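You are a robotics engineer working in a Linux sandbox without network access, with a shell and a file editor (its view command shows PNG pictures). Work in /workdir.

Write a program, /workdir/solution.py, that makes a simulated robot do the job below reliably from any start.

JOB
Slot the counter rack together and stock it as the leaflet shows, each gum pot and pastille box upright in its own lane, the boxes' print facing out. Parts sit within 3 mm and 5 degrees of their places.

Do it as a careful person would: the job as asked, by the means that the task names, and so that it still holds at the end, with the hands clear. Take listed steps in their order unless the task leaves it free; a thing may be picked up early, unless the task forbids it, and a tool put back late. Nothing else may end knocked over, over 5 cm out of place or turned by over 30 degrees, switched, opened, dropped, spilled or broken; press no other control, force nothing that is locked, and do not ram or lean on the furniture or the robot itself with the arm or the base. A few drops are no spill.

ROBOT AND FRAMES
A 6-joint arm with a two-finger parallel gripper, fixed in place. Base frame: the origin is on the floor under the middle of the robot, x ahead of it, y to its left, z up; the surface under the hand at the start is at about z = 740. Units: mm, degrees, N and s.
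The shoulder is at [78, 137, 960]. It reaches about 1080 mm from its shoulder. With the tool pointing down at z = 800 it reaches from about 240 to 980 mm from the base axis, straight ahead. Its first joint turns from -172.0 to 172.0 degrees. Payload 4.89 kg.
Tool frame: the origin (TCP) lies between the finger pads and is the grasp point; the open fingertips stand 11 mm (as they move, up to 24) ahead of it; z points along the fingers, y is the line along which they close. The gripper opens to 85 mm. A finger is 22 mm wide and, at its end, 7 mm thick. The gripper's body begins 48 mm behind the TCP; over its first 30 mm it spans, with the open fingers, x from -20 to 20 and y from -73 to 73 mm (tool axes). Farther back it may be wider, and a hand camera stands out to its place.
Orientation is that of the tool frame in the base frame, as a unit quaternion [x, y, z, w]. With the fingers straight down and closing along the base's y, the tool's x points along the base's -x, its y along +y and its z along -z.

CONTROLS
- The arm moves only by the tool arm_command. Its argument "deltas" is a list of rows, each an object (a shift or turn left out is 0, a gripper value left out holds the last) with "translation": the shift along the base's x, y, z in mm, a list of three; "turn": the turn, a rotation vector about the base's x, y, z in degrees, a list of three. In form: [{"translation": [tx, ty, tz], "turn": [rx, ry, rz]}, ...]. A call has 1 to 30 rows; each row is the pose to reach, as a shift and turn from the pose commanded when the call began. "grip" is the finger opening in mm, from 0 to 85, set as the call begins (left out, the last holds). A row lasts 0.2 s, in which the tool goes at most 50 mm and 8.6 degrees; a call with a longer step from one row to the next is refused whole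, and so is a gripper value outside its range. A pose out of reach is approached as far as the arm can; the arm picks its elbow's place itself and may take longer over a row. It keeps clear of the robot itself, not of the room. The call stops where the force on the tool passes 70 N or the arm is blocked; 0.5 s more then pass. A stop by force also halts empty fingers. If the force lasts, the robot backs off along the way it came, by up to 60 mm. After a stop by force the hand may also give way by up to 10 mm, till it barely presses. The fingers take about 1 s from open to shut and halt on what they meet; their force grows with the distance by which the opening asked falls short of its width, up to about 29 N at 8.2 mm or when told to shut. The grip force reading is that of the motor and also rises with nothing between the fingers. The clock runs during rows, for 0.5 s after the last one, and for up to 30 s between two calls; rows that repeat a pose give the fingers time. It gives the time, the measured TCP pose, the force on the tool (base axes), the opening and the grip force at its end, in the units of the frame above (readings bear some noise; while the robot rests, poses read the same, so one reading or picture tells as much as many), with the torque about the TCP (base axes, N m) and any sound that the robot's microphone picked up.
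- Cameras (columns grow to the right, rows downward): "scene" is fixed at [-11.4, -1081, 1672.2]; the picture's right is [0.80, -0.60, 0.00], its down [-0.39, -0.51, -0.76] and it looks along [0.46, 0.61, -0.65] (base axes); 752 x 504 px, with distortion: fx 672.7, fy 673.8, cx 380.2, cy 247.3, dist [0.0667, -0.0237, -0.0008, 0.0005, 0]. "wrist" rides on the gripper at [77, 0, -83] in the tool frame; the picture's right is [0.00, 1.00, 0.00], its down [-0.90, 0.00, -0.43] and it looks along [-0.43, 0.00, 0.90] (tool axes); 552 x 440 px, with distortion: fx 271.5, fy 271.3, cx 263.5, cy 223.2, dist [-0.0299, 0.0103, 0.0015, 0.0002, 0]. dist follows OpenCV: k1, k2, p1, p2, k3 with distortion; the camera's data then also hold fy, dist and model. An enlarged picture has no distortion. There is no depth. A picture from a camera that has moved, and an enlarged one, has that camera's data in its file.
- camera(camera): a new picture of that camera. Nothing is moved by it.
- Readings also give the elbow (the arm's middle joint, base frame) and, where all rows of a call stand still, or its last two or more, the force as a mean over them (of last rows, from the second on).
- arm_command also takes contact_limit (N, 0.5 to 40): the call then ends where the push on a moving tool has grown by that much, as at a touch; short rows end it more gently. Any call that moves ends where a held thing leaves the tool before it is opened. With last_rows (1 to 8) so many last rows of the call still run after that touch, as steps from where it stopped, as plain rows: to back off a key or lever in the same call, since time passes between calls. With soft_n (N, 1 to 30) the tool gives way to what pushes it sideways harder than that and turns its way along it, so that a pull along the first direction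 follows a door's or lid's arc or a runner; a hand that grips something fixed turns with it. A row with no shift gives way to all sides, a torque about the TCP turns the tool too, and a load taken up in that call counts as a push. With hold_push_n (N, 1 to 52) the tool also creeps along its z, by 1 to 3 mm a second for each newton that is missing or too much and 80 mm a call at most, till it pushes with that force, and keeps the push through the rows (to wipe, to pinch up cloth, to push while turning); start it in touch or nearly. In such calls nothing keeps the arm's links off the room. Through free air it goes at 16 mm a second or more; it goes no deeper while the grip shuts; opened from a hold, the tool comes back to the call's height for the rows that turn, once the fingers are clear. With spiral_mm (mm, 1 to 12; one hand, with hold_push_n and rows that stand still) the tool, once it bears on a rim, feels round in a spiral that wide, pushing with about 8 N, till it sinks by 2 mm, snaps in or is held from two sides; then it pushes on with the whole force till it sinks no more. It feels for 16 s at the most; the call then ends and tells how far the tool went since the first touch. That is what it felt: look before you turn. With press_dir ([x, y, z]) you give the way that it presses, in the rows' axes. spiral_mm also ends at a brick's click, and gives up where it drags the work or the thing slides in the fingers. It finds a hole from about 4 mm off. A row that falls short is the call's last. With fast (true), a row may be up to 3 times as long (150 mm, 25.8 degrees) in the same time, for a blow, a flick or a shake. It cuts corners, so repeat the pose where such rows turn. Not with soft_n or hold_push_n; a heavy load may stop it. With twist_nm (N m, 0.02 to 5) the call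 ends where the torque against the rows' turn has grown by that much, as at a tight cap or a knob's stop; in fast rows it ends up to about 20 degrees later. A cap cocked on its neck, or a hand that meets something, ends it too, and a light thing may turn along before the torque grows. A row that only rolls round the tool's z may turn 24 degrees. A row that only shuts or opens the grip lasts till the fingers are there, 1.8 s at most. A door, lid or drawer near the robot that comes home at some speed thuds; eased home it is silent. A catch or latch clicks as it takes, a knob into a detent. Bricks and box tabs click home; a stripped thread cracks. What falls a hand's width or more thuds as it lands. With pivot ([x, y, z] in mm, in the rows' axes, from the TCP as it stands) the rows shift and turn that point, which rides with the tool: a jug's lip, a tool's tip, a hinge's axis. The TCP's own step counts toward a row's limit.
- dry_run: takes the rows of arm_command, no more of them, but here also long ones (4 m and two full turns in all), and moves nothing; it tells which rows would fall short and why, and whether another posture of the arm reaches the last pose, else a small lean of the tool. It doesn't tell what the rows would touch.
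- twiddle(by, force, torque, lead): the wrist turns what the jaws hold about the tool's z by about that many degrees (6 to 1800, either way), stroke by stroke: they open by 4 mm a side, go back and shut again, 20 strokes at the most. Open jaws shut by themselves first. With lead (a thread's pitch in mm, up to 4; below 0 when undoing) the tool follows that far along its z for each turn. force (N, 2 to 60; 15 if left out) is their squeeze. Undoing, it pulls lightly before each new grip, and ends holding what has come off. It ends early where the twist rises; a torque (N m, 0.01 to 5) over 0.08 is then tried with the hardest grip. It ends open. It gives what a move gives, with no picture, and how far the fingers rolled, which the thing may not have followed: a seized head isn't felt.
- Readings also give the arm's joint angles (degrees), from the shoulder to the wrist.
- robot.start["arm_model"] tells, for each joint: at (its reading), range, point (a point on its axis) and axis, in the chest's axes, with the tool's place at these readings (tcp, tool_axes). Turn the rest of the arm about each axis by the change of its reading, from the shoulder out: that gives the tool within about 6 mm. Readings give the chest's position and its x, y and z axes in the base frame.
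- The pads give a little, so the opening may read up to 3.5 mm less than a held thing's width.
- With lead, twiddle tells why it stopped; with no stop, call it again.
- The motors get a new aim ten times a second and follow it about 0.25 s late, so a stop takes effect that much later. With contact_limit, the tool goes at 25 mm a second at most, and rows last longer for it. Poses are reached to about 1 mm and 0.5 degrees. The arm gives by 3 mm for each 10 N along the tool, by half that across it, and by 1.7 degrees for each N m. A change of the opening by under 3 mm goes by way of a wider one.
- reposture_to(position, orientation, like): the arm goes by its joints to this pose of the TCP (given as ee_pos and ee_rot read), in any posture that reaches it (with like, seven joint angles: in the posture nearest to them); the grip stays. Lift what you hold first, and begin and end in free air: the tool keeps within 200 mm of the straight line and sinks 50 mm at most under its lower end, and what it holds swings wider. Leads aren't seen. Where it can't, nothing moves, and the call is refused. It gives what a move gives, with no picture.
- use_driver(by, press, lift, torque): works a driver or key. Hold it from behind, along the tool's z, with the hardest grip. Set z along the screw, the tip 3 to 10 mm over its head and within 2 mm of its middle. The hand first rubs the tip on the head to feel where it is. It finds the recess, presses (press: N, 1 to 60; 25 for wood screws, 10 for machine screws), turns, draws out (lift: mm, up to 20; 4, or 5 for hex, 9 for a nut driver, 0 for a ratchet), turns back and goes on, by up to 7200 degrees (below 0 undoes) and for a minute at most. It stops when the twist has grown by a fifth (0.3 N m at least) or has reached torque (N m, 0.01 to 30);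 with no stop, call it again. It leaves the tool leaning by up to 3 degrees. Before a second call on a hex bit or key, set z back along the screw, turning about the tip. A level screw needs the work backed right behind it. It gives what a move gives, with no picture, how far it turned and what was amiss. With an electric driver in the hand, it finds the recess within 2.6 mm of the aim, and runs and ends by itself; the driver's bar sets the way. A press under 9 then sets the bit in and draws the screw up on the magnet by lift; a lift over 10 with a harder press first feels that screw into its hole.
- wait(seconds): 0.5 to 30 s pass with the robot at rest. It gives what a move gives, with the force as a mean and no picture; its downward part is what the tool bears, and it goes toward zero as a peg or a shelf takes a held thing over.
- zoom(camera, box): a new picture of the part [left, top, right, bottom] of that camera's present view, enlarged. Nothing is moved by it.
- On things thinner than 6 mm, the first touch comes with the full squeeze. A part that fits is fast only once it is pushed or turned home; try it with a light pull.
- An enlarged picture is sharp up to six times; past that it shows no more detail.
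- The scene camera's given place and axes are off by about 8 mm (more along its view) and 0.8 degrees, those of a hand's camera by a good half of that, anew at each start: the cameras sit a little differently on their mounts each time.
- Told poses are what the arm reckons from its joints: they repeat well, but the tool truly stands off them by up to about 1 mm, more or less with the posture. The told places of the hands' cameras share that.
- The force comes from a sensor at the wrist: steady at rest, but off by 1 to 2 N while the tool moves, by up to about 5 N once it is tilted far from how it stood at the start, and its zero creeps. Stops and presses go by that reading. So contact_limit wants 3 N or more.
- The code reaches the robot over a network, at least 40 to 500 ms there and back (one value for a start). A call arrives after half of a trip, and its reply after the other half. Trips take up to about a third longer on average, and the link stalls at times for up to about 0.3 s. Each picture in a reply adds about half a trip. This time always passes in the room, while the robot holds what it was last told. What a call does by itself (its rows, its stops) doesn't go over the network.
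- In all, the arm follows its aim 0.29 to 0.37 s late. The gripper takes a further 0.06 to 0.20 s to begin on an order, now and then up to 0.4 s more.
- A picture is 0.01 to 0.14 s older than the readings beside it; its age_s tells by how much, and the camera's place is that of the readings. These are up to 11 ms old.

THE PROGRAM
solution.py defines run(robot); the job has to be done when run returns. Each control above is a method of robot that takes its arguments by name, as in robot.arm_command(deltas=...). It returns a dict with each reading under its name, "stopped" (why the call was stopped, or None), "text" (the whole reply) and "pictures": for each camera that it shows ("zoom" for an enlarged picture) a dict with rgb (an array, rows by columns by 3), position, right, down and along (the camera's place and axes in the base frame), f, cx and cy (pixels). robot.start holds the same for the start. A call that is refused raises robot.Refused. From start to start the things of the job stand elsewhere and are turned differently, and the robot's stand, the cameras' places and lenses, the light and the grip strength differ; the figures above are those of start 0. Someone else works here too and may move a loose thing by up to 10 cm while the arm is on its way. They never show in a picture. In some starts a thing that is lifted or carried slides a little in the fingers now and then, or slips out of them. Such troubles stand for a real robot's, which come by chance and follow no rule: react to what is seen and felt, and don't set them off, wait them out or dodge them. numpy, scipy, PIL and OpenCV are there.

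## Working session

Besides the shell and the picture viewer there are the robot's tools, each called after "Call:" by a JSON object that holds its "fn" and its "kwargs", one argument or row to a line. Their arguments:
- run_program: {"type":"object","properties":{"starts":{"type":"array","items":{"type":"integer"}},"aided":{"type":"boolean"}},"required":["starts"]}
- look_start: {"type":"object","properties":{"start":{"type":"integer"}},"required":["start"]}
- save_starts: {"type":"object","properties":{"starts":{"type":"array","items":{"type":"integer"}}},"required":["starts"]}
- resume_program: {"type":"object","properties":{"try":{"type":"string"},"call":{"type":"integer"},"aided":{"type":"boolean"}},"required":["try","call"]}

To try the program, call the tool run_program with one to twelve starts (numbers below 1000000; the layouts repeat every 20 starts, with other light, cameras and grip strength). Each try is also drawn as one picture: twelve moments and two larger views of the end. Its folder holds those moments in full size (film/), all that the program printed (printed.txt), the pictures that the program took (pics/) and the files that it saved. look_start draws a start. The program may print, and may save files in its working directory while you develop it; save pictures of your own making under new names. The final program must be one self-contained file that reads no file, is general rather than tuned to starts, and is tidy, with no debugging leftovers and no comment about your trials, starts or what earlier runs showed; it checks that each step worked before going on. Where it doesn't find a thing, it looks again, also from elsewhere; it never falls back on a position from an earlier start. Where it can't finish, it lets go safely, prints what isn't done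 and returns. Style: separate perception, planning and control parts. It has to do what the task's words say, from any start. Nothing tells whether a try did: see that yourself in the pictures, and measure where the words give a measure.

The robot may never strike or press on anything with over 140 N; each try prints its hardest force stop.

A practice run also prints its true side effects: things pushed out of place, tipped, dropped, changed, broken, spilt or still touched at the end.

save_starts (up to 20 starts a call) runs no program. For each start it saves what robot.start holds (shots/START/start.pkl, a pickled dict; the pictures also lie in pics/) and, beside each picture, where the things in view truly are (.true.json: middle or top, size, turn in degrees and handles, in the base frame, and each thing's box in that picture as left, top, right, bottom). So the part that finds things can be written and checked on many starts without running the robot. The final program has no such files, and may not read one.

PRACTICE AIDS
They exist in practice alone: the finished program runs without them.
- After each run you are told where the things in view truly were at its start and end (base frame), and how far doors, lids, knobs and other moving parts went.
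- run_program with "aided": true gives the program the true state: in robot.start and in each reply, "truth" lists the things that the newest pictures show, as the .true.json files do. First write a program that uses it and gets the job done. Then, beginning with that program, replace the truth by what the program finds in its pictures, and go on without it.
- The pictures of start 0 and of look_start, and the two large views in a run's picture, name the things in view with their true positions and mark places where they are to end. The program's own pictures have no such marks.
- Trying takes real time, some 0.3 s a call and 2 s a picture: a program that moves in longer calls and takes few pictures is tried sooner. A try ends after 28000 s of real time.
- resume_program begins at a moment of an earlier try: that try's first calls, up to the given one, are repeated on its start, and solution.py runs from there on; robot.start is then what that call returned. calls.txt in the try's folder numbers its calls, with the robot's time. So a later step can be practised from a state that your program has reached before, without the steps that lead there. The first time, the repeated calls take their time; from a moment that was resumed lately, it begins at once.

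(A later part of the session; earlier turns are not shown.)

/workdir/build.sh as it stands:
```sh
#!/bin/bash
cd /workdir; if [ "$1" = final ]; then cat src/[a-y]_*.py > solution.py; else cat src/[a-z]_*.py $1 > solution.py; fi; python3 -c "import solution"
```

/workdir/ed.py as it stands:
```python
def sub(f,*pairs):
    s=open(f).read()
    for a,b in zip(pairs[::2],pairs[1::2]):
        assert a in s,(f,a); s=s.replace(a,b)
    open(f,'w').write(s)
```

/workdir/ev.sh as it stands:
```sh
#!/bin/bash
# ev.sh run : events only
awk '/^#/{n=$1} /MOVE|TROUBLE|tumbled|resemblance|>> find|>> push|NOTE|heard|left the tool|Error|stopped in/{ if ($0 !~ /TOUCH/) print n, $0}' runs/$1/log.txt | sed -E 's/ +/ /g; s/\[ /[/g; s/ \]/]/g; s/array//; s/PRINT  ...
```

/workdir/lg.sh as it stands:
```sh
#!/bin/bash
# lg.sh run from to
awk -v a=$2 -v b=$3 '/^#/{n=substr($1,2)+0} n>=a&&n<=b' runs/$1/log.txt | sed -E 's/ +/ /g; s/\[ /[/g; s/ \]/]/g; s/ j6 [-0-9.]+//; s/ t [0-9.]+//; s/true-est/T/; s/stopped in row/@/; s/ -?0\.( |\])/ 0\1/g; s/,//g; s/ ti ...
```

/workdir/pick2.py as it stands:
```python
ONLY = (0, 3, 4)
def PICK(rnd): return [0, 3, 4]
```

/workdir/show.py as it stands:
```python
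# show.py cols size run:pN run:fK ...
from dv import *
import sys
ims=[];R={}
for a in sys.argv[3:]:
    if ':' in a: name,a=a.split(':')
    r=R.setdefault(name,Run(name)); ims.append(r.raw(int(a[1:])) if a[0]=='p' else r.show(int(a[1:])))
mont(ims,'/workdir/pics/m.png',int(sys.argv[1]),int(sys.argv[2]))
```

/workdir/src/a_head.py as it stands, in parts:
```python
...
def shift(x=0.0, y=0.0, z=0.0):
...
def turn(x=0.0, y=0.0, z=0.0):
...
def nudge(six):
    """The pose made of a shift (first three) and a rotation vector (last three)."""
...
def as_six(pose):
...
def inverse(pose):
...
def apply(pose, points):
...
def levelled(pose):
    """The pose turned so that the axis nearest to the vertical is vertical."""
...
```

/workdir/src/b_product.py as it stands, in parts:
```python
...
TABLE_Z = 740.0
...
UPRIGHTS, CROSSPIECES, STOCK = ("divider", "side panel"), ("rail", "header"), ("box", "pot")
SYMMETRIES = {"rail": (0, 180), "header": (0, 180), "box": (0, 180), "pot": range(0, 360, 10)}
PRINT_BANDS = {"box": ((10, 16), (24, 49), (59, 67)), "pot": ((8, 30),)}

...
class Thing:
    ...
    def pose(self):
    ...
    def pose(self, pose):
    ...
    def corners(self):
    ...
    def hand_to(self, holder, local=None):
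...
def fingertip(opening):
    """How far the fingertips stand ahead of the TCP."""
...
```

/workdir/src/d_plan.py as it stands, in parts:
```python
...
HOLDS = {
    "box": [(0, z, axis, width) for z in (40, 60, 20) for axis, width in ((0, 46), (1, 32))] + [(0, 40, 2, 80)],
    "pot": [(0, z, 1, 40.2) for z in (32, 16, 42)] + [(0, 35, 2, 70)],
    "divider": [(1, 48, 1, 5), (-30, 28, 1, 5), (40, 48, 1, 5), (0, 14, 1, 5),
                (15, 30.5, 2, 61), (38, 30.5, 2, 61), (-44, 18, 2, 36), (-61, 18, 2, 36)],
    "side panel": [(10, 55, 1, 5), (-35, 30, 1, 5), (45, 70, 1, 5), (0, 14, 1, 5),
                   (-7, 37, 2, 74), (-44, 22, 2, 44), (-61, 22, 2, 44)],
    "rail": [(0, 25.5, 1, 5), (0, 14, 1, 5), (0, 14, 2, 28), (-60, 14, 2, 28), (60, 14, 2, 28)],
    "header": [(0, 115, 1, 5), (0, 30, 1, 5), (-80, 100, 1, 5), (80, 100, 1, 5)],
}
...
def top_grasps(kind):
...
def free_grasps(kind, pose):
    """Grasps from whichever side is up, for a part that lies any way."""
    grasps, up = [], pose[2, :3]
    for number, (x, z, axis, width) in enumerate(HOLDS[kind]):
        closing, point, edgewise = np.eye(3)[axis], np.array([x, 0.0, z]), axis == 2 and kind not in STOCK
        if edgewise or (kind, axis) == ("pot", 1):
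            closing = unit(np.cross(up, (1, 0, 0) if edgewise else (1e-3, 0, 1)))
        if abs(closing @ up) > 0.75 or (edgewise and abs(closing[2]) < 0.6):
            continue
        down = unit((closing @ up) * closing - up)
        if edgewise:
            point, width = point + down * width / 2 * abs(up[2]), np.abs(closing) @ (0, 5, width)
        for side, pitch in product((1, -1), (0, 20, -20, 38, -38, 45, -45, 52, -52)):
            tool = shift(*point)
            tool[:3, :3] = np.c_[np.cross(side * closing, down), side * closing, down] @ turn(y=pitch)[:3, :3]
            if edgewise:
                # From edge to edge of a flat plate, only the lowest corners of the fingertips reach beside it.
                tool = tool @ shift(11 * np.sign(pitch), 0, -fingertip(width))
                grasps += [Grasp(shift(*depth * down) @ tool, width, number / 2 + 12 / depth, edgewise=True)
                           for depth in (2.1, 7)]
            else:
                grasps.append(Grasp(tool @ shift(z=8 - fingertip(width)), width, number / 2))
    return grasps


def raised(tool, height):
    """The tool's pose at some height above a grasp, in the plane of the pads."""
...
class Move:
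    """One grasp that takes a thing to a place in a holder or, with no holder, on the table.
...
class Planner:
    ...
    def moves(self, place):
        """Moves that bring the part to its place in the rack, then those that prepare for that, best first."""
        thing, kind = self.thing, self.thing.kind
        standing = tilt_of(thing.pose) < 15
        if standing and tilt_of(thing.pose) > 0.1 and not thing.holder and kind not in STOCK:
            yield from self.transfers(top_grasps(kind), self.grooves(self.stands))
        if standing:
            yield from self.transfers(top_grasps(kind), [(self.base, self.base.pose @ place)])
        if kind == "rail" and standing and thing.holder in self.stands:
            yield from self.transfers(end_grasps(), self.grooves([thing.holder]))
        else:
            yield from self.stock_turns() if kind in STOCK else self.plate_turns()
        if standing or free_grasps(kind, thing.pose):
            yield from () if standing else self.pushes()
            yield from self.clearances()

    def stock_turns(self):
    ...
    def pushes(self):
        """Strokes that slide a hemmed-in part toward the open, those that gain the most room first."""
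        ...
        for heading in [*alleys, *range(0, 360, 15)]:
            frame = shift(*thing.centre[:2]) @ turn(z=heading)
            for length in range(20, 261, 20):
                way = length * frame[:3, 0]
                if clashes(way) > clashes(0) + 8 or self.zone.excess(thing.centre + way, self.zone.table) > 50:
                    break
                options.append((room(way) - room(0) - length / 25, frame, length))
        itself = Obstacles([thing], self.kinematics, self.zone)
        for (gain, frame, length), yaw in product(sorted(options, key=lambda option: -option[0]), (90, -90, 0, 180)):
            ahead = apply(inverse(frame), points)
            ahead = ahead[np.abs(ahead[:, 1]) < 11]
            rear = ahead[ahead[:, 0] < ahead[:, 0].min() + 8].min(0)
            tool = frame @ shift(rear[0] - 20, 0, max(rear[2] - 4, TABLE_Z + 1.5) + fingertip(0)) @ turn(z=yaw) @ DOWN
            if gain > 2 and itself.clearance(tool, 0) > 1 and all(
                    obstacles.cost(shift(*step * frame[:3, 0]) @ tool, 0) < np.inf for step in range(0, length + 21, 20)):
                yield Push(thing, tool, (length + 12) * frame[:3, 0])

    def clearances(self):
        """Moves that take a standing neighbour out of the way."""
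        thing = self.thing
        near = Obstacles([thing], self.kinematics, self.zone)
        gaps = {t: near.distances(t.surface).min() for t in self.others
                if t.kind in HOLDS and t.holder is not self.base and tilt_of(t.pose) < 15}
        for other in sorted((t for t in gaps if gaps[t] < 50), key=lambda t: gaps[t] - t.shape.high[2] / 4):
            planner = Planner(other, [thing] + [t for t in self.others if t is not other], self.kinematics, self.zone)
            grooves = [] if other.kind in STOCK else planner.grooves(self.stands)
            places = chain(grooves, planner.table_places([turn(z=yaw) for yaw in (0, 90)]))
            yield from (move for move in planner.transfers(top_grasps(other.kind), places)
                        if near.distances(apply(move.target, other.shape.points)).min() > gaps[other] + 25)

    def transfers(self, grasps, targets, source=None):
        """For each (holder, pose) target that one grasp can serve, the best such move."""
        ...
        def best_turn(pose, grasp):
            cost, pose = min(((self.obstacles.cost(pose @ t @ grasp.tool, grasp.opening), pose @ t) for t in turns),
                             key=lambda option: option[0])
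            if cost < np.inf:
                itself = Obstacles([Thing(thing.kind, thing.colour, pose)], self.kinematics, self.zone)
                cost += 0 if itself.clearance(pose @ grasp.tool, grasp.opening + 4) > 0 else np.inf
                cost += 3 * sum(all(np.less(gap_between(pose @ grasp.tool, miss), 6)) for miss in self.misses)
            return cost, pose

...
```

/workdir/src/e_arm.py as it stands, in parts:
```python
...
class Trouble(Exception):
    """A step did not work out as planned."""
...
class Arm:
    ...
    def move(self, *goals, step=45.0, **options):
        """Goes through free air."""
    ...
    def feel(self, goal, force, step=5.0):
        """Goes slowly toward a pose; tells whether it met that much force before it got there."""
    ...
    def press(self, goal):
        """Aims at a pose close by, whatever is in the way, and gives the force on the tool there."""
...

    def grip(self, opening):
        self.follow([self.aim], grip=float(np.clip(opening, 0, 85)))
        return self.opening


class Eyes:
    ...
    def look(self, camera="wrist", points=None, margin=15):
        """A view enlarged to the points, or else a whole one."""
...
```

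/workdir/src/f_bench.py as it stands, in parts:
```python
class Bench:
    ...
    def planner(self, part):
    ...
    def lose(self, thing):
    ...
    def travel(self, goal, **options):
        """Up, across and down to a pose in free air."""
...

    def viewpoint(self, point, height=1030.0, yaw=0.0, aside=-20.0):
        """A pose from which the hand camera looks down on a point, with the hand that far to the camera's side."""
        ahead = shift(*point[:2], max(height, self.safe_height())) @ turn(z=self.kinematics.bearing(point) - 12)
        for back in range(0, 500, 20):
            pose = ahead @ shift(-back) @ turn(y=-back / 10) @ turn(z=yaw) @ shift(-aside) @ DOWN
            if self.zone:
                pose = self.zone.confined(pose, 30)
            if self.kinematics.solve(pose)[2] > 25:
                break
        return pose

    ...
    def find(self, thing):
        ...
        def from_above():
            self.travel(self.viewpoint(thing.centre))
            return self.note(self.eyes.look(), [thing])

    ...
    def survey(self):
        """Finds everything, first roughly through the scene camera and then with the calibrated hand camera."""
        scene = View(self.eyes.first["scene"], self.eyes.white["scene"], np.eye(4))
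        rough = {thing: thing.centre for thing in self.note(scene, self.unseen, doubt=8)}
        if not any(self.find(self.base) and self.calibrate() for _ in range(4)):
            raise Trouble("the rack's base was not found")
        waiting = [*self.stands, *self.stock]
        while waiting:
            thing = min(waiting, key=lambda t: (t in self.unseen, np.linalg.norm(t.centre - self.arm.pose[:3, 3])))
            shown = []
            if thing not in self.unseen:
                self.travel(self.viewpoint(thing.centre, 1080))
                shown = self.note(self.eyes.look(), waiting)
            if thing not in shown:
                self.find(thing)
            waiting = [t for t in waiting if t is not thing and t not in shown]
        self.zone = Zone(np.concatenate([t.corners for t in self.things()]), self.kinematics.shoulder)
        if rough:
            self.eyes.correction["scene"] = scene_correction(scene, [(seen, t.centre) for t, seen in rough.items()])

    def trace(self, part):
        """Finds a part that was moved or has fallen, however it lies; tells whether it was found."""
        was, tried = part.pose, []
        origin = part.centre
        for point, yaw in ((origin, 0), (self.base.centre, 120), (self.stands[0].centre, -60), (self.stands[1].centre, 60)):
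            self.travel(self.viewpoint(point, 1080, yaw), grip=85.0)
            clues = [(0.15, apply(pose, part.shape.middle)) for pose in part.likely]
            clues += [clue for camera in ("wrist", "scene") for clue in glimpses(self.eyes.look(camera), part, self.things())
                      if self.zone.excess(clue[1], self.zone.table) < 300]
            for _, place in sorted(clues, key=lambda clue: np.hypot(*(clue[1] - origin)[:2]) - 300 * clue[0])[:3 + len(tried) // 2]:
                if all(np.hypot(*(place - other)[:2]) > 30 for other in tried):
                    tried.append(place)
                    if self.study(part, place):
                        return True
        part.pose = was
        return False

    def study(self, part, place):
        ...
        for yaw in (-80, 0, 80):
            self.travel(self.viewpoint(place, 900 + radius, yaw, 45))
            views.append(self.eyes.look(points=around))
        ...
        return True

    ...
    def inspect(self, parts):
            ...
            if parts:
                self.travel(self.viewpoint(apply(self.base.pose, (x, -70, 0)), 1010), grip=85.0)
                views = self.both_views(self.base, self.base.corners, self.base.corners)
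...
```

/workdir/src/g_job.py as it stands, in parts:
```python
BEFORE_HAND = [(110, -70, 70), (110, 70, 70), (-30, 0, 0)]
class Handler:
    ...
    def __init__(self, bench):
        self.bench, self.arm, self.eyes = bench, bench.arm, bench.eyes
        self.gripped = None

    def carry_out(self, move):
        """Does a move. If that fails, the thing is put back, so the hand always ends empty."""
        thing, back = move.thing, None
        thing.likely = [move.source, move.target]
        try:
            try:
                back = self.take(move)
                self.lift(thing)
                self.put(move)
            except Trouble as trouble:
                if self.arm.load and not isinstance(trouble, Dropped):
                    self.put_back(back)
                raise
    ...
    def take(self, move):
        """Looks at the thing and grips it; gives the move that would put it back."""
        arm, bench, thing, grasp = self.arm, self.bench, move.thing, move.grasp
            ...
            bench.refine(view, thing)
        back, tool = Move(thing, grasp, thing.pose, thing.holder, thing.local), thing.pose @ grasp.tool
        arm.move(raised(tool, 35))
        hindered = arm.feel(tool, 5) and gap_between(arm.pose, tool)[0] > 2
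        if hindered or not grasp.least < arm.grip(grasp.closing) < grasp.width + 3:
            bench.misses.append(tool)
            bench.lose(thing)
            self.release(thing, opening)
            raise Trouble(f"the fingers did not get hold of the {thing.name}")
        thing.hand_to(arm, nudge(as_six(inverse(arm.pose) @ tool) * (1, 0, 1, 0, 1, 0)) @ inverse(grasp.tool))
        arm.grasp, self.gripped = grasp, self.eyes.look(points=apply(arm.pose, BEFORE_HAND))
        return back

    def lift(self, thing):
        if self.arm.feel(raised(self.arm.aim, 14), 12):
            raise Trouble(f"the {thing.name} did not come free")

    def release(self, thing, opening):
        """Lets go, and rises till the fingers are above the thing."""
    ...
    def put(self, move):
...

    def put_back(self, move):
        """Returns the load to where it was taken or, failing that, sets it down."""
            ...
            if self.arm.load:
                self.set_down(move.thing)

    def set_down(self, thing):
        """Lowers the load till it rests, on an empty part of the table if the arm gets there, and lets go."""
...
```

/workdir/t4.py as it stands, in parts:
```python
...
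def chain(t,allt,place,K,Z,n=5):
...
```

```bash
cd /workdir && F='test drop\|resemb\|>> find\|thud'; for r in $(ls runs | tail -2); do echo $r; ./ev.sh $r 100 | grep -v "$F" | head -34; done
```

```text
028_start103
#16 = MOVE white divider tilt 0>0 base lean 0>0 w5 [586 113 778.] [548 -92 747.]
#26 arm 1 {'grip': 24.8} t 64.9 [580.7, 78.1, 969.6] F [0.1, 0.6, 0.3] w 24.8 0.0 j6 -20.8 mean forc
#36 = tumbled_fit (([569.11, 76.58, 757.65]), 0, 'e0.84 c0.89')
#36 = MOVE teal side panel tilt 0>0 base lean 0>0 w5 [564 186 795.] [560 -221 747.]
#46 arm 1 {'grip': 24.8} t 107.2 [565.3, 48.5, 965.5] F [0.6, 0.1, 0.5] w 24.8 0.1 j6 -26.5 mean for
#56 = tumbled_fit (([564.76, 48.3 , 757.89]), 0, 'e0.75 c0.81')
#56 = MOVE teal side panel tilt 0>0 panel stand lean 20>20 w5 [565 48 805.] [564 186 748.]
#72 = MOVE teal side panel tilt 0>0 base lean 0>0 w5 [564 186 795.] [560 -221 747.]
#96 = MOVE yellow rail tilt 0>0 base lean 0>0 w5 [489 -335 762.] [554 -124 782.]
#106 arm 1 {'grip': 24.8} t 230.0 [490.2, -335.1, 939.9] F [-0.1, -0.1, 0.1] w 24.8 0.0 j6 -81.3 mea
#116 = tumbled_fit (([486.74, -335.43, 759.96]), 88, 'e0.89 c0.84')
#116 = MOVE teal header tilt 0>0 panel stand lean 0>0 w5 [529 -400 813.] [565 186 748.]
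028_start105
#18 = MOVE white divider tilt 0>0 base lean 0>0 w5 [627 56 778.] [636 -180 747.]
#28 arm 1 {'grip': 24.8} t 66.1 [629.2, 56.9, 969.3] F [0.3, -1.2, -0.2] w 24.8 0.0 j6 -9.3 mean for
#38 = tumbled_fit (([622.31, 56.59, 748.11]), 0, 'e0.90 c0.78')
#38 = MOVE white divider tilt 0>0 base lean 0>0 w5 [622 57 779.] [636 -180 747.]
#61 = MOVE teal side panel tilt 0>0 base lean 0>0 w5 [626 133 795.] [518 -127 747.]
#71 arm 1 {'grip': 24.8} t 155.0 [633.2, 118.5, 966.7] F [0.6, -0.4, -0.6] w 24.8 0.1 j6 -4.5 mean f
#81 = tumbled_fit (([627.54, 133.95, 755.49]), 36, 'e0.78 c0.89')
#81 >> push
#96 = tumbled_fit (([599.16, 135.81, 741.05]), 3, 'e0.28 c0.57')
#103 = tumbled_fit (([627.41, 134.43, 748.53]), 6, 'e0.86 c0.86')
#103 = MOVE teal side panel tilt 6>0 panel stand lean 6>0 w5 [627 139 795.] [626 133 748.]
#113 arm 11 {'grip': 85.0} t 268.7 [857.8, -97.7, 1079.6] F [0.2, -0.5, -0.3] w 85.2 0.0 j6 2.3 hear
#122 = tumbled_fit (([839.69, -91.11, 740.34]), 0, 'e0.90 c0.81')
#122 = refresh NOTE moved
#126 = refresh NOTE moved
#135 = MOVE teal side panel tilt 0>0 base lean 0>0 w5 [625 163 795.] [518 -127 747.]
#138 TROUBLE take the wood panel stand is not where it was
#176 = MOVE yellow rail tilt 0>0 base lean 0>0 w5 [755 -335 762.] [605 -169 782.]
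#186 arm 1 {'grip': 24.8} t 427.5 [733.5, -309.8, 982.5] F [0.6, -0.8, -0.1] w 24.8 0.0 j6 -29.3 mea
#196 = tumbled_fit (([738.61, -301.26, 741.21]), 41, 'e0.98 c0.88')
#196 = MOVE yellow rail tilt 41>0 rail stand lean 45>20 w5 [738 -292 752.] [756 -336 748.]
#207 = refresh NOTE moved
#217 = MOVE yellow rail tilt 0>0 base lean 0>0 w5 [756 -336 762.] [605 -159 783.]
```

```bash
cd /workdir && ./lg.sh 028_start105 104 113 | cut -c1-125; python3 show.py 4 330 028_start105:p105 p112 028_start103:p33 p112 2>&1 | tail -1
```

```text
#104 arm 14 {'grip': 17.5} [635.2 152.6 932.9] F [0.7 0.0 0.2] w 17.2 0.1 
#105 zoom wrist [0 0 552 440]
 fit56 refit wood panel stand [-1.28 2.1 0.08 -0.03 -0.03 -0.29] e0.87 c0.91 T [0.8 -1. 0] yaw 0.2
 fit57 follow teal side panel [-1.62 -0.22 0 0. 0 0.07] e0.93 c0.95 T [1.3 -0.8 -0.4] yaw 0.2 tilt 5/5.6
 fit58 follow orange box [-1.06 0.48 0 -0. 0 -0.98] e1.00 c0.99 T [1.9 -1.1 0] yaw 0.7
 = refresh False
#106 arm 4 [635.9 143.7 847.0] F [-0.5 0.1 0.1] w 17.2 0.0 
#107 arm 10 {'cont': 5} [635.5 140.8 811.2] F [-0.2 0.0 0.2] w 17.2 0.1 
#108 arm 1 {'grip': 0.0} [635.5 140.8 811.3] F [0.2 -0.8 0.4] w 4.8 38.5 mean force: [0.2 -0.5 0.17]
#109 zoom wrist [104 0 441 371]
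#110 arm 5 {'cont': 12} [635.2 141.7 825.8] F [-0.3 0.1 -3.8] w 4.8 38.7 
>> put teal side panel
#111 arm 6 [634.1 133.4 966.3] F [0.2 -0.6 -3.7] w 4.8 38.9 
#112 zoom wrist [0 0 552 440]
 fit59 refit wood panel stand [-0.18 -1.25 0.01 0 0. 0.06] e0.02 c0.38 T [-1.2 2.4 146.1] yaw -0.2 tilt 8/0.0
 fit60 refit wood panel stand [-0.68 -1.85 0 0. 0 0.18] e0.02 c0.36 T [-0.7 3. 146.1] yaw -0.3 tilt 8/0.0
 search61 wood panel stand [641. 78. 741.] e0.31 c0.71 T [15.1 0.6 145.5] yaw -0.3 tilt 8/0.0
 fit62 follow orange box [-0.52 -0.1 0 -0. 0 -0.63] e0.54 c0.55 T [1.4 -0.6 0] yaw 0.3
 search63 orange box [851. -92. 740.] e0.57 c0.78 T [7.5 7.7 -0.3] yaw -43.6
>> find orange box
#113 arm 11 {'grip': 85.0} [857.8 -97.7 1079.6] F [0.2 -0.5 -0.3] w 85.2 0.0 heard: thud thud
KeyError: 112
```

```bash
cd /workdir
python3 - <<'E'
from ed import sub
sub('src/e_arm.py','''    def grip(self''','''    def weigh(self):
        """The downward force on the tool at rest."""
        return -self.press(self.aim)[2]

    def grip(self''')
sub('src/g_job.py','''                back = self.take(move)
                self.lift(thing)
''','''                back = self.take(move)
''','''        """Looks at the thing and grips it; gives the move that would put it back."""''','''        """Looks at the thing, grips it and lifts it free; gives the move that would put it back."""''',
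'''        if hindered or not grasp.least < arm.grip(grasp.closing) < grasp.width + 3:
            bench.misses.append(tool)
            bench.lose(thing)
            self.release(thing, opening)
            raise Trouble(f"the fingers did not get hold of the {thing.name}")
        thing.hand_to(arm, nudge(as_six(inverse(arm.pose) @ tool) * (1, 0, 1, 0, 1, 0)) @ inverse(grasp.tool))
        arm.grasp, self.gripped = grasp, self.eyes.look(points=apply(arm.pose, BEFORE_HAND))
        return back

    def lift(self, thing):
        if self.arm.feel(raised(self.arm.aim, 14), 12):
            raise Trouble(f"the {thing.name} did not come free")
''','''        empty = arm.weigh()
        if not hindered and grasp.least < arm.grip(grasp.closing) < grasp.width + 3:
            thing.hand_to(arm, nudge(as_six(inverse(arm.pose) @ tool) * (1, 0, 1, 0, 1, 0)) @ inverse(grasp.tool))
            arm.grasp, self.gripped = grasp, self.eyes.look(points=apply(arm.pose, BEFORE_HAND))
            if self.lift(thing, empty):
                return back
        bench.misses.append(tool)
        bench.lose(thing)
        self.release(thing, opening)
        raise Trouble(f"the {thing.name} could not be taken up")

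    def lift(self, thing, empty):
        """Lifts the load a little; where more comes up with it, lowers it again. Tells whether it came free."""
        arm = self.arm
        lean = as_six(levelled(thing.pose) @ inverse(thing.pose))[3:]
        if thing.kind not in STOCK and abs(thing.pose[2, 1]) < 0.5 and 2 < np.linalg.norm(lean) < 10:
            # A plate that leans in its groove jams there.
            foot = shift(*thing.corners[thing.corners[:, 2].argmin()])
            arm.feel(foot @ turn(*lean) @ inverse(foot) @ arm.aim, 8)
        down = arm.aim
        if arm.feel(raised(down, 14), 12) or arm.weigh() - empty > WEIGHTS.get(thing.kind, 0.5) + 1.5:
            arm.feel(down, 8)
            return False
        return True
''')
sub('src/b_product.py','''PRINT_BANDS =''','''WEIGHTS = {"header": 1.8, "box": 1.0, "pot": 1.0}
PRINT_BANDS =''')
sub('src/f_bench.py','''    def viewpoint(self''','''    def go_look(self, *where):
        """Goes to a viewpoint, with empty fingers opened out of the camera's way."""
        self.travel(self.viewpoint(*where), **{} if self.arm.load else {"grip": 85.0})

    def viewpoint(self''','self.travel(self.viewpoint(point, 1080, yaw), grip=85.0)','self.go_look(point, 1080, yaw)',
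'self.travel(self.viewpoint(apply(self.base.pose, (x, -70, 0)), 1010), grip=85.0)','self.go_look(apply(self.base.pose, (x, -70, 0)), 1010)',
'self.travel(self.viewpoint(place, 900 + radius, yaw, 45))','self.go_look(place, 900 + radius, yaw, 45)',
'self.travel(self.viewpoint(thing.centre, 1080))','self.go_look(thing.centre, 1080)','self.travel(self.viewpoint(thing.centre))','self.go_look(thing.centre)')
sub('src/d_plan.py','''    "divider": [(1, 48, 1, 5), (-30, 28, 1, 5), (40, 48, 1, 5), (0, 14, 1, 5),
''','''    "divider": [(1, 48, 1, 5), (-30, 28, 1, 5), (40, 55, 1, 5), (0, 10, 1, 5), (-62, 20, 1, 5), (63, 40, 1, 5),
''','''    "side panel": [(10, 55, 1, 5), (-35, 30, 1, 5), (45, 70, 1, 5), (0, 14, 1, 5),
''','''    "side panel": [(10, 55, 1, 5), (-35, 30, 1, 5), (45, 85, 1, 5), (0, 10, 1, 5), (-62, 20, 1, 5), (63, 40, 1, 5),
''','''    "rail": [(0, 25.5, 1, 5), (0, 14, 1, 5), (0, 14, 2, 28), (-60, 14, 2, 28), (60, 14, 2, 28)],
''','''    "rail": [(0, 25.5, 1, 5), (0, 14, 1, 5), (-70, 20, 1, 5), (70, 20, 1, 5),
             (0, 14, 2, 28), (-60, 14, 2, 28), (60, 14, 2, 28)],
''','''        if standing or free_grasps(kind, thing.pose):
            yield from () if standing else self.pushes()
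            yield from self.clearances()
''','''        if standing:
            yield from chain(self.clearances(), () if thing.holder else self.pushes())
        elif free_grasps(kind, thing.pose):
            yield from chain(self.pushes(), self.clearances())
''','''        for (gain, frame, length), yaw in product(sorted(options, key=lambda option: -option[0]), (90, -90, 0, 180)):
''','''        options = sorted((option for option in options if option[0] > 2), key=lambda option: -option[0])
        for (_, frame, length), yaw, level in product(options, (90, -90, 0, 180), (-4, 1.5)):
''','max(rear[2] - 4, TABLE_Z + 1.5) + fingertip(0)','rear[2] + level + fingertip(0)','if gain > 2 and itself','if itself',
'''            yield from (move for move in planner.transfers(top_grasps(other.kind), places)
''','''            yield from (move for move in planner.transfers(top_grasps(other.kind) + free_grasps(other.kind, other.pose), places)
''','number / 2))\n    return grasps','1 + number / 2))\n    return grasps')
E
python3 t4.py | awk '{print $1,$2,$8}' | paste -s; python3 t15.py | cut -c1-70 | paste - - ; ./build.sh "pick2.py drops.py"
```

```text
0 7s r30/30>R0w5	1 6s r30/30>R0w5	2 5s r30/30>R0w5	3 9s h>P0w5	4 5s r30/30>R0w5	5 4s r30/30>R0w5	6 7s h>P0w5	7 8s h>P0w5	8 5s r30/30>R0w5	9 4s r30/30>R0w5	10 5s h>P0w5	11 5s r30/30>R0w5	12 8s h>P0w5	13 5s r30/30>R0w5	14 7s h>P0w5	15 5s r30/30>R0w5	16 6s r30/30>R0w5	17 7s h>P0w5	18 5s r30/30>R0w5	19 5s r30/30>R0w5
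0 t90 b20/20>T90w46 b38/52>T0w46 b0/0 2s	1 t90 p0/0>T90w40 p38/52>T0w40 p0/0 5s
2 t90 b0/0>T90w46 b45/45>T0w46 b0/0 1s	4 t90 b0/0>T90w32 b45/45>T0w32 b0/0 1s
5 t0 p2/0 2s	6 t41 d52/38>P90w27 d45/45>P0w5 d0/0 3s
7 t0 r0/0>R0w5 r0/0 0s	8 t90 b0/0>T90w46 b38/52>T0w46 b0/0 2s
9 t90 p10/1>T90w40 p38/52>T0w40 p0/0 7s	10 t90 b0/0>T90w46 b38/52>T0w46 b0/0 2s
11 t90 b0/0>T90w46 b45/45>T0w46 b0/0 1s	12 t0 p2/0 1s
13 t68 PUSH[191.  19.] d38/52>T90w58 d52/38>P0w5 d0/0 6s	14 t104 r45/34>P90w28 r52/38>R0w5 r0/0 4s
15 t0 d0/0>P0w5 d0/0 0s	16 t90 r45/45>R90w28 r52/38>R0w5 r0/0 3s
17 t64 b0/0>T0w46 b0/0>T0w46 PUSH[-128.  -34.] s-- 12s	18 t77 h-- 0s
19 t78 d38/44>P90w36 d52/38>T0w5 d0/0 5s	20 t0 r0/0>R0w5 r0/0 0s
21 t92 s38/47>P90w44 s45/45>P0w5 s0/0 7s	22 t0 h0/0>R0w5 h0/0 1s
23 t41 PUSH[-152.   -3.] d53/38>T0w5 d0/0 4s	24 t0 r0/0>R0w5 r0/0 0s
25 t0 s0/0>P0w5 s0/0 0s	26 t102 h-- 0s
27 t90 d45/45>P90w36 d38/52>P0w5 d0/0 4s	28 t90 r52/38>P90w28 r52/38>R0w5 r0/0 5s
29 t96 s45/47>P90w44 s45/45>P0w5 s0/0 4s	30 t5 h6/0>P0w5 h0/0 0s
31 t61 PUSH[52.  0.] PUSH[166.  45.] d-- 16s	32 t0 r0/0>R0w5 r0/0 0s
33 t103 h-- 0s	
```

```bash
cd /workdir && python3 - <<'E'
from ed import sub
sub('src/g_job.py','''        self.gripped = None
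''','''        self.gripped = self.way_back = None
''','''        thing, back = move.thing, None
''','''        thing = move.thing
''','back = self.take(move)','self.take(move)','self.put_back(back)','self.put_back()',
''' and lifts it free; gives the move that would put it back."""''',''' and lifts it free."""''',
'''        back, tool = Move(thing, grasp, thing.pose, thing.holder, thing.local), thing.pose @ grasp.tool
''','''        self.way_back, tool = Move(thing, grasp, thing.pose, thing.holder, thing.local), thing.pose @ grasp.tool
''','                return back\n','                return\n','''    def put_back(self, move):''','''    def put_back(self):''','''        try:
            self.put(move)
        except Dropped:''','''        try:
            self.put(self.way_back)
        except Dropped:''','self.set_down(move.thing)','self.set_down(self.way_back.thing)')
E
./build.sh "pick2.py drops.py"; cat > last.sh <<'E'
#!/bin/bash
F='test drop\|resemb\|>> find\|thud\|0>0 base'; for r in $(ls runs | tail -$1); do echo $r; ./ev.sh $r ${3:-100} | grep -v "$F" | head -${2:-30}; done
E
chmod +x last.sh
```

```text
(no output)
```

Call:
{"fn": "run_program", "kwargs": {
  "starts": [103,105,106,110],
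  "aided": true
}}

```text
start 103: the program ran to its end; ended at 601 s after 347 calls; force stops 0; side effects: none; picture: runs/029_start103/film.png
truly, at the start (base frame, mm): rack base middle [551.0, -124.0, 761.0], turned -84.0 degrees; side panel middle [565.0, 186.0, 795.0], turned 16.0 degrees; lane divider middle [586.0, 113.0, 778.0], turned 16.0 degrees; lane divider middle [575.0, 150.0, 778.0], turned 16.0 degrees; side panel middle [596.0, 77.0, 795.0], turned 16.0 degrees; price rail middle [490.0, -335.0, 762.0], turned 32.0 degrees; price rail middle [510.0, -367.0, 762.0], turned 32.0 degrees; header board middle [530.0, -400.0, 813.0], turned 32.0 degrees; gum pot middle [579.0, -567.0, 775.0], turned 59.0 degrees; gum pot middle [804.0, -174.0, 775.0], turned -48.0 degrees; gum pot middle [728.0, -501.0, 775.0], turned -130.0 degrees; pastille box middle [389.0, 191.0, 780.0], turned 82.0 degrees; pastille box middle [704.0, 26.0, 780.0], turned 49.0 degrees; pastille box middle [724.0, 307.0, 780.0], turned 155.0 degrees; grooved stand middle [581.0, 132.0, 749.0], turned -74.0 degrees
truly, at the end (base frame, mm): rack base middle [551.0, -124.0, 761.0], turned -84.0 degrees; lane divider middle [487.0, 19.0, 742.0], turned 6.0 degrees; side panel middle [586.0, 113.0, 795.0], turned 16.0 degrees; price rail middle [490.0, -335.0, 762.0], turned 32.0 degrees; price rail middle [510.0, -367.0, 762.0], turned 32.0 degrees; header board middle [530.0, -400.0, 813.0], turned 32.0 degrees; gum pot middle [579.0, -567.0, 775.0], turned 59.0 degrees; gum pot middle [804.0, -174.0, 775.0], turned -48.0 degrees; gum pot middle [728.0, -501.0, 775.0], turned -130.0 degrees; pastille box middle [389.0, 191.0, 780.0], turned 82.0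 degrees; pastille box middle [704.0, 26.0, 780.0], turned 49.0 degrees; pastille box middle [724.0, 307.0, 780.0], turned 155.0 degrees; grooved stand middle [510.0, -367.0, 749.0], turned -58.0 degrees; grooved stand middle [580.0, 132.0, 749.0], turned -74.0 degrees
#149 GAVE UP the arm was stopped on its way
#245 GAVE UP the arm was stopped on its way
#341 GAVE UP the arm was stopped on its way
#347 Not done: white divider, white divider, teal side panel, teal side panel, yellow rail, yellow rail, teal header, purple box, red box, orange box, blue pot, green pot, pink pot

start 105: the program ran to its end; ended at 879 s after 390 calls; force stops 0; side effects: none; picture: runs/029_start105/film.png
truly, at the start (base frame, mm): rack base middle [606.0, -167.0, 761.0], turned 156.0 degrees; side panel middle [626.0, 132.0, 795.0], turned 1.0 degrees; lane divider middle [628.0, 56.0, 778.0], turned 1.0 degrees; lane divider middle [627.0, 94.0, 778.0], turned 1.0 degrees; side panel middle [628.0, 18.0, 795.0], turned 1.0 degrees; price rail middle [756.0, -336.0, 762.0], turned -7.0 degrees; price rail middle [751.0, -374.0, 762.0], turned -7.0 degrees; header board middle [746.0, -412.0, 813.0], turned -7.0 degrees; gum pot middle [870.0, -592.0, 775.0], turned 175.0 degrees; gum pot middle [478.0, -449.0, 775.0], turned -61.0 degrees; gum pot middle [849.0, -516.0, 775.0], turned 31.0 degrees; pastille box middle [840.0, -92.0, 780.0], turned 3.0 degrees; pastille box middle [773.0, 198.0, 780.0], turned -17.0 degrees; pastille box middle [861.0, 47.0, 780.0], turned 97.0 degrees; grooved stand middle [627.0, 75.0, 749.0], turned -89.0 degrees
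truly, at the end (base frame, mm): rack base middle [606.0, -167.0, 761.0], turned 156.0 degrees; side panel middle [517.0, -128.0, 795.0], turned -114.0 degrees; lane divider middle [636.0, -181.0, 779.0], turned -114.0 degrees; lane divider middle [627.0, 96.0, 778.0], turned 5.0 degrees; side panel middle [634.0, 20.0, 795.0], turned 5.0 degrees; price rail middle [606.0, -169.0, 797.0], turned 156.0 degrees; price rail middle [751.0, -373.0, 762.0], turned -8.0 degrees; header board middle [748.0, -411.0, 813.0], turned -7.0 degrees; gum pot middle [870.0, -592.0, 775.0], turned 175.0 degrees; gum pot middle [478.0, -449.0, 775.0], turned -61.0 degrees; gum pot middle [849.0, -516.0, 775.0], turned 31.0 degrees; pastille box middle [840.0, -92.0, 780.0], turned 3.0 degrees; pastille box middle [773.0, 198.0, 780.0], turned -17.0 degrees; pastille box middle [861.0, 47.0, 780.0], turned 97.0 degrees; grooved stand middle [629.0, 77.0, 749.0], turned -85.0 degrees; grooved stand middle [751.0, -373.0, 749.0], turned -98.0 degrees
#390 Not done: white divider, teal side panel, yellow rail, teal header, purple box, red box, orange box, blue pot, green pot, pink pot

start 106: the program ran to its end; ended at 973 s after 383 calls; force stops 0; side effects: none; picture: runs/029_start106/film.png
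truly, at the start (base frame, mm): rack base middle [692.0, -329.0, 761.0], turned 82.0 degrees; side panel middle [419.0, -47.0, 795.0], turned 20.0 degrees; lane divider middle [444.0, -118.0, 778.0], turned 20.0 degrees; lane divider middle [432.0, -82.0, 778.0], turned 20.0 degrees; side panel middle [457.0, -154.0, 795.0], turned 20.0 degrees; price rail middle [619.0, -500.0, 762.0], turned 1.0 degrees; price rail middle [620.0, -538.0, 762.0], turned 1.0 degrees; header board middle [621.0, -576.0, 813.0], turned 1.0 degrees; gum pot middle [552.0, -720.0, 775.0], turned -64.0 degrees; gum pot middle [465.0, -598.0, 775.0], turned -97.0 degrees; gum pot middle [518.0, -388.0, 775.0], turned -94.0 degrees; pastille box middle [719.0, -134.0, 780.0], turned 130.0 degrees; pastille box middle [747.0, -43.0, 780.0], turned 19.0 degrees; pastille box middle [488.0, 53.0, 780.0], turned 174.0 degrees
truly, at the end (base frame, mm): rack base middle [692.0, -329.0, 761.0], turned 82.0 degrees; side panel middle [705.0, -233.0, 795.0], turned 172.0 degrees; lane divider middle [505.0, -187.0, 770.0], turned 19.0 degrees; lane divider middle [431.0, -82.0, 778.0], turned 20.0 degrees; side panel middle [457.0, -154.0, 795.0], turned 20.0 degrees; price rail middle [689.0, -329.0, 797.0], turned 81.0 degrees; price rail middle [620.0, -539.0, 762.0], turned 1.0 degrees; header board middle [620.0, -576.0, 813.0], turned 1.0 degrees; gum pot middle [552.0, -720.0, 775.0], turned -64.0 degrees; gum pot middle [465.0, -598.0, 775.0], turned -97.0 degrees; gum pot middle [520.0, -385.0, 775.0], turned -94.0 degrees; pastille box middle [719.0, -134.0, 780.0], turned 130.0 degrees; pastille box middle [747.0, -43.0, 780.0], turned 19.0 degrees; pastille box middle [488.0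, 53.0, 780.0], turned 174.0 degrees; leaflet middle [936.0, -392.0, 873.0], turned -85.0 degrees; grooved stand middle [620.0, -538.0, 749.0], turned -89.0 degrees
#197 GAVE UP the white divider was not found
#383 Not done: white divider, white divider, teal side panel, yellow rail, teal header, purple box, red box, orange box, blue pot, green pot, pink pot

start 110: the program ran to its end; ended at 570 s after 257 calls; force stops 0; side effects: none; picture: runs/029_start110/film.png
truly, at the start (base frame, mm): rack base middle [826.0, -311.0, 761.0], turned -164.0 degrees; side panel middle [648.0, -29.0, 795.0], turned -4.0 degrees; lane divider middle [643.0, -105.0, 778.0], turned -4.0 degrees; lane divider middle [645.0, -67.0, 778.0], turned -4.0 degrees; side panel middle [640.0, -143.0, 795.0], turned -4.0 degrees; price rail middle [718.0, -473.0, 762.0], turned 2.0 degrees; price rail middle [719.0, -511.0, 762.0], turned 2.0 degrees; header board middle [720.0, -549.0, 813.0], turned 2.0 degrees; gum pot middle [911.0, -503.0, 775.0], turned 109.0 degrees; gum pot middle [825.0, -718.0, 775.0], turned -125.0 degrees; gum pot middle [543.0, -537.0, 775.0], turned 69.0 degrees; pastille box middle [906.0, 56.0, 780.0], turned -109.0 degrees; pastille box middle [914.0, -138.0, 780.0], turned -90.0 degrees; pastille box middle [750.0, 6.0, 780.0], turned -91.0 degrees; grooved stand middle [644.0, -86.0, 749.0], turned -94.0 degrees
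truly, at the end (base frame, mm): rack base middle [826.0, -311.0, 761.0], turned -163.0 degrees; side panel middle [732.0, -340.0, 795.0], turned -73.0 degrees; lane divider middle [857.0, -303.0, 778.0], turned -73.0 degrees; lane divider middle [645.0, -66.0, 778.0], turned -4.0 degrees; side panel middle [640.0, -142.0, 795.0], turned -4.0 degrees; price rail middle [826.0, -313.0, 797.0], turned 17.0 degrees; price rail middle [719.0, -510.0, 762.0], turned 2.0 degrees; header board middle [720.0, -548.0, 813.0], turned 2.0 degrees; gum pot middle [911.0, -503.0, 775.0], turned 109.0 degrees; gum pot middle [825.0, -718.0, 775.0], turned -125.0 degrees; gum pot middle [543.0, -537.0, 775.0], turned 69.0 degrees; pastille box middle [906.0, 56.0, 780.0], turned -109.0 degrees; pastille box middle [914.0, -138.0, 780.0], turned -90.0 degrees; pastille box middle [750.0, 6.0, 780.0], turned -91.0 degrees; grooved stand middle [644.0, -85.0, 749.0], turned -94.0 degrees; grooved stand middle [719.0, -510.0, 749.0], turned -89.0 degrees
#257 Not done: white divider, teal side panel, yellow rail, teal header, purple box, red box, orange box, blue pot, green pot, pink pot
```

```bash
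cd /workdir && ./last.sh 4
```

```text
029_start103
#38 = tumbled_fit (([561.49, 11.36, 727.61]), 40, 'e0.56 c0.96')
#38 = MOVE white divider tilt 40>0 panel stand lean 44>26 w5 [561 31 770.] [586 113 748.]
#50 = tumbled_fit (([563.1 , 0.18, 742.64]), 68, 'e0.82 c0.89')
#50 = refresh NOTE moved
#50 TROUBLE take things were moved
#50 = MOVE teal side panel tilt 0>0 panel stand lean 0>0 w5 [596 76 795.] [586 113 748.]
#70 >> push
#83 TROUBLE find the arm was stopped on its way
#89 TROUBLE find the arm was stopped on its way
#95 TROUBLE find the arm was stopped on its way
#101 TROUBLE find the arm was stopped on its way
#107 TROUBLE find the arm was stopped on its way
#113 TROUBLE find the arm was stopped on its way
#119 TROUBLE find the arm was stopped on its way
#125 TROUBLE find the arm was stopped on its way
#131 TROUBLE find the arm was stopped on its way
#137 TROUBLE find the arm was stopped on its way
#143 TROUBLE find the arm was stopped on its way
#149 TROUBLE find the arm was stopped on its way
#155 TROUBLE find the arm was stopped on its way
#161 TROUBLE find the arm was stopped on its way
#167 TROUBLE find the arm was stopped on its way
#173 TROUBLE find the arm was stopped on its way
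#179 TROUBLE find the arm was stopped on its way
#185 TROUBLE find the arm was stopped on its way
#191 TROUBLE find the arm was stopped on its way
#197 TROUBLE find the arm was stopped on its way
#203 TROUBLE find the arm was stopped on its way
#209 TROUBLE find the arm was stopped on its way
#215 TROUBLE find the arm was stopped on its way
029_start105
#40 = tumbled_fit (([608.68, -39.2 , 740.35]), 0, 'e0.89 c0.81')
#77 arm 1 {'grip': 24.8} t 171.0 [625.3, -2.2, 966.3] F [0.2, 0.5, -0.2] w 24.8 0.1 j6 -15.7 mean fo
#87 = tumbled_fit (([647.15, -12.39, 742.79]), 90, 'e0.89 c0.98')
#87 >> push
#103 = tumbled_fit (([705.58, -17.3 , 742.4]), 90, 'e0.90 c0.98')
#103 = MOVE teal side panel tilt 90>90 None lean 38>38 w74 [704 -64 743.] [554 -288 742.]
#129 = tumbled_fit (([554.1 , -287.99, 743.]), 90, 'e0.91 c0.98')
#129 = MOVE teal side panel tilt 90>90 panel stand lean 38>52 w44 [527 -326 743.] [675 58 813.]
#157 = tumbled_fit (([674.68, 57.98, 813.49]), 90, 'e0.83 c0.85')
#157 = MOVE teal side panel tilt 90>0 panel stand lean 52>38 w5 [628 57 814.] [626 132 748.]
#213 arm 1 {'grip': 24.8} t 503.6 [710.9, -285.0, 939.5] F [1.0, 0.0, -0.1] w 24.8 0.0 j6 -27.9 mean
#223 = tumbled_fit (([706.22, -305.28, 760.91]), 89, 'e0.80 c0.82')
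#223 = MOVE yellow rail tilt 90>90 panel stand lean 38>52 w28 [705 -319 761.] [614 133 860.]
#251 = tumbled_fit (([614.12, 121.92, 868.3]), 90, 'e0.72 c0.80')
#251 = MOVE yellow rail tilt 90>0 rail stand lean 38>52 w5 [628 123 868.] [756 -336 748.]
#322 TROUBLE sink the yellow rail did not go in
029_start106
#30 arm 1 {'grip': 24.8} t 70.2 [520.0, -182.2, 968.6] F [-0.7, 1.1, 0.2] w 24.8 0.0 j6 119.7 mean f
#40 = tumbled_fit (([504.54, -187.64, 739.54]), 0, 'e0.82 c0.42')
#47 = tumbled_fit (([431.65, -87.62, 779.64]), 12, 'e0.32 c0.62')
#57 = tumbled_fit (([727.83, -377.5 , 892.66]), 96, 'e0.32 c0.51')
#67 = tumbled_fit (([776.65, -560.76, 820.54]), 109, 'e0.49 c0.94')
#67 = MOVE white divider tilt 109>90 panel stand lean 28>22 w5 [749 -551 811.] [416 -129 813.]
#75 TROUBLE take the white divider could not be taken up
#85 = tumbled_fit (([788.3 , -478.8 , 846.28]), 117, 'e0.30 c0.74')
#92 = tumbled_fit (([751.04, -516.1 , 795.61]), 25, 'e0.24 c0.94')
#99 = tumbled_fit (([929.4 , -604.59, 865.73]), 101, 'e0.69 c0.85')
#109 = tumbled_fit (([504.43, -187.55, 739.95]), 0, 'e0.82 c0.41')
#119 = tumbled_fit (([225.54, -585.95, 863.21]), 114, 'e0.62 c0.99')
#129 = tumbled_fit (([872.57, -190.39, 786.08]), 94, 'e0.36 c0.90')
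#136 = tumbled_fit (([1050.58, -325.81, 831.92]), 100, 'e0.64 c1.00')
#146 = tumbled_fit (([793.26, -486.97, 871.98]), 110, 'e0.30 c0.79')
#153 = tumbled_fit (([784.51, -524.63, 824.01]), 88, 'e0.09 c0.94')
#160 = tumbled_fit (([920.88, -603.24, 856.96]), 114, 'e0.67 c0.87')
#170 = tumbled_fit (([504.57, -187.63, 739.7]), 0, 'e0.82 c0.44')
#180 = tumbled_fit (([211.45, -536.27, 829.02]), 79, 'e0.65 c0.99')
#190 = tumbled_fit (([956.05, -440.2 , 826.76]), 105, 'e0.44 c0.82')
#197 = tumbled_fit (([867.57, -284.39, 784.23]), 4, 'e0.27 c0.92')
#209 arm 1 {'grip': 24.8} t 566.4 [590.2, -212.9, 1008.4] F [-0.1, 0.2, 0.5] w 24.8 0.0 j6 126.2 mea
#219 = tumbled_fit (([514.78, -238.25, 739.85]), 0, 'e0.72 c0.86')
#256 arm 1 {'grip': 24.8} t 675.4 [640.9, -448.9, 982.4] F [-0.4, 0.9, 0.6] w 24.8 0.2 j6 -50.3 mean
#266 = tumbled_fit (([633.1 , -524.26, 760.48]), 92, 'e0.84 c0.79')
#266 >> push
#283 = tumbled_fit (([431.84, -519.36, 742.5]), 92, 'e0.80 c0.74')
#283 = MOVE yellow rail tilt 90>90 panel stand lean 45>45 w28 [431 -505 743.] [433 -122 860.]
#293 TROUBLE put the yellow rail slipped out of the fingers
#303 = tumbled_fit (([497.29, -406.42, 750.62]), 85, 'e0.84 c0.84')
029_start110
#28 arm 1 {'grip': 24.7} t 67.0 [753.7, -228.3, 969.4] F [0.2, 0.4, 0.7] w 24.8 0.0 j6 -25.7 mean fo
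#38 = tumbled_fit (([782.41, -194.51, 743.4]), 70, 'e0.89 c0.99')
#38 >> push
#55 = tumbled_fit (([781.47, -182.53, 743.36]), 90, 'e0.89 c0.95')
#55 = MOVE white divider tilt 90>90 panel stand lean 45>45 w36 [790 -212 743.] [612 -103 813.]
#83 = tumbled_fit (([613.1 , -102.59, 814.01]), 90, 'e0.82 c0.71')
#83 = MOVE white divider tilt 90>0 panel stand lean 45>45 w5 [644 -105 814.] [643 -104 748.]
#143 arm 1 {'grip': 24.7} t 328.8 [709.8, -113.8, 966.2] F [0.4, 0.0, 1.0] w 24.8 0.0 j6 -19.2 mean 
#153 = tumbled_fit (([702.18, -107.52, 747.96]), 8, 'e0.77 c0.79')
#153 = MOVE teal side panel tilt 8>0 panel stand lean 27>20 w5 [707 -112 794.] [648 -28 749.]
#215 arm 1 {'grip': 24.7} t 487.8 [723.1, -464.2, 940.5] F [-0.3, 0.4, -0.5] w 24.8 0.0 j6 -46.7 mea
#225 = tumbled_fit (([725.53, -462.74, 758.4]), 0, 'e0.97 c0.87')
```

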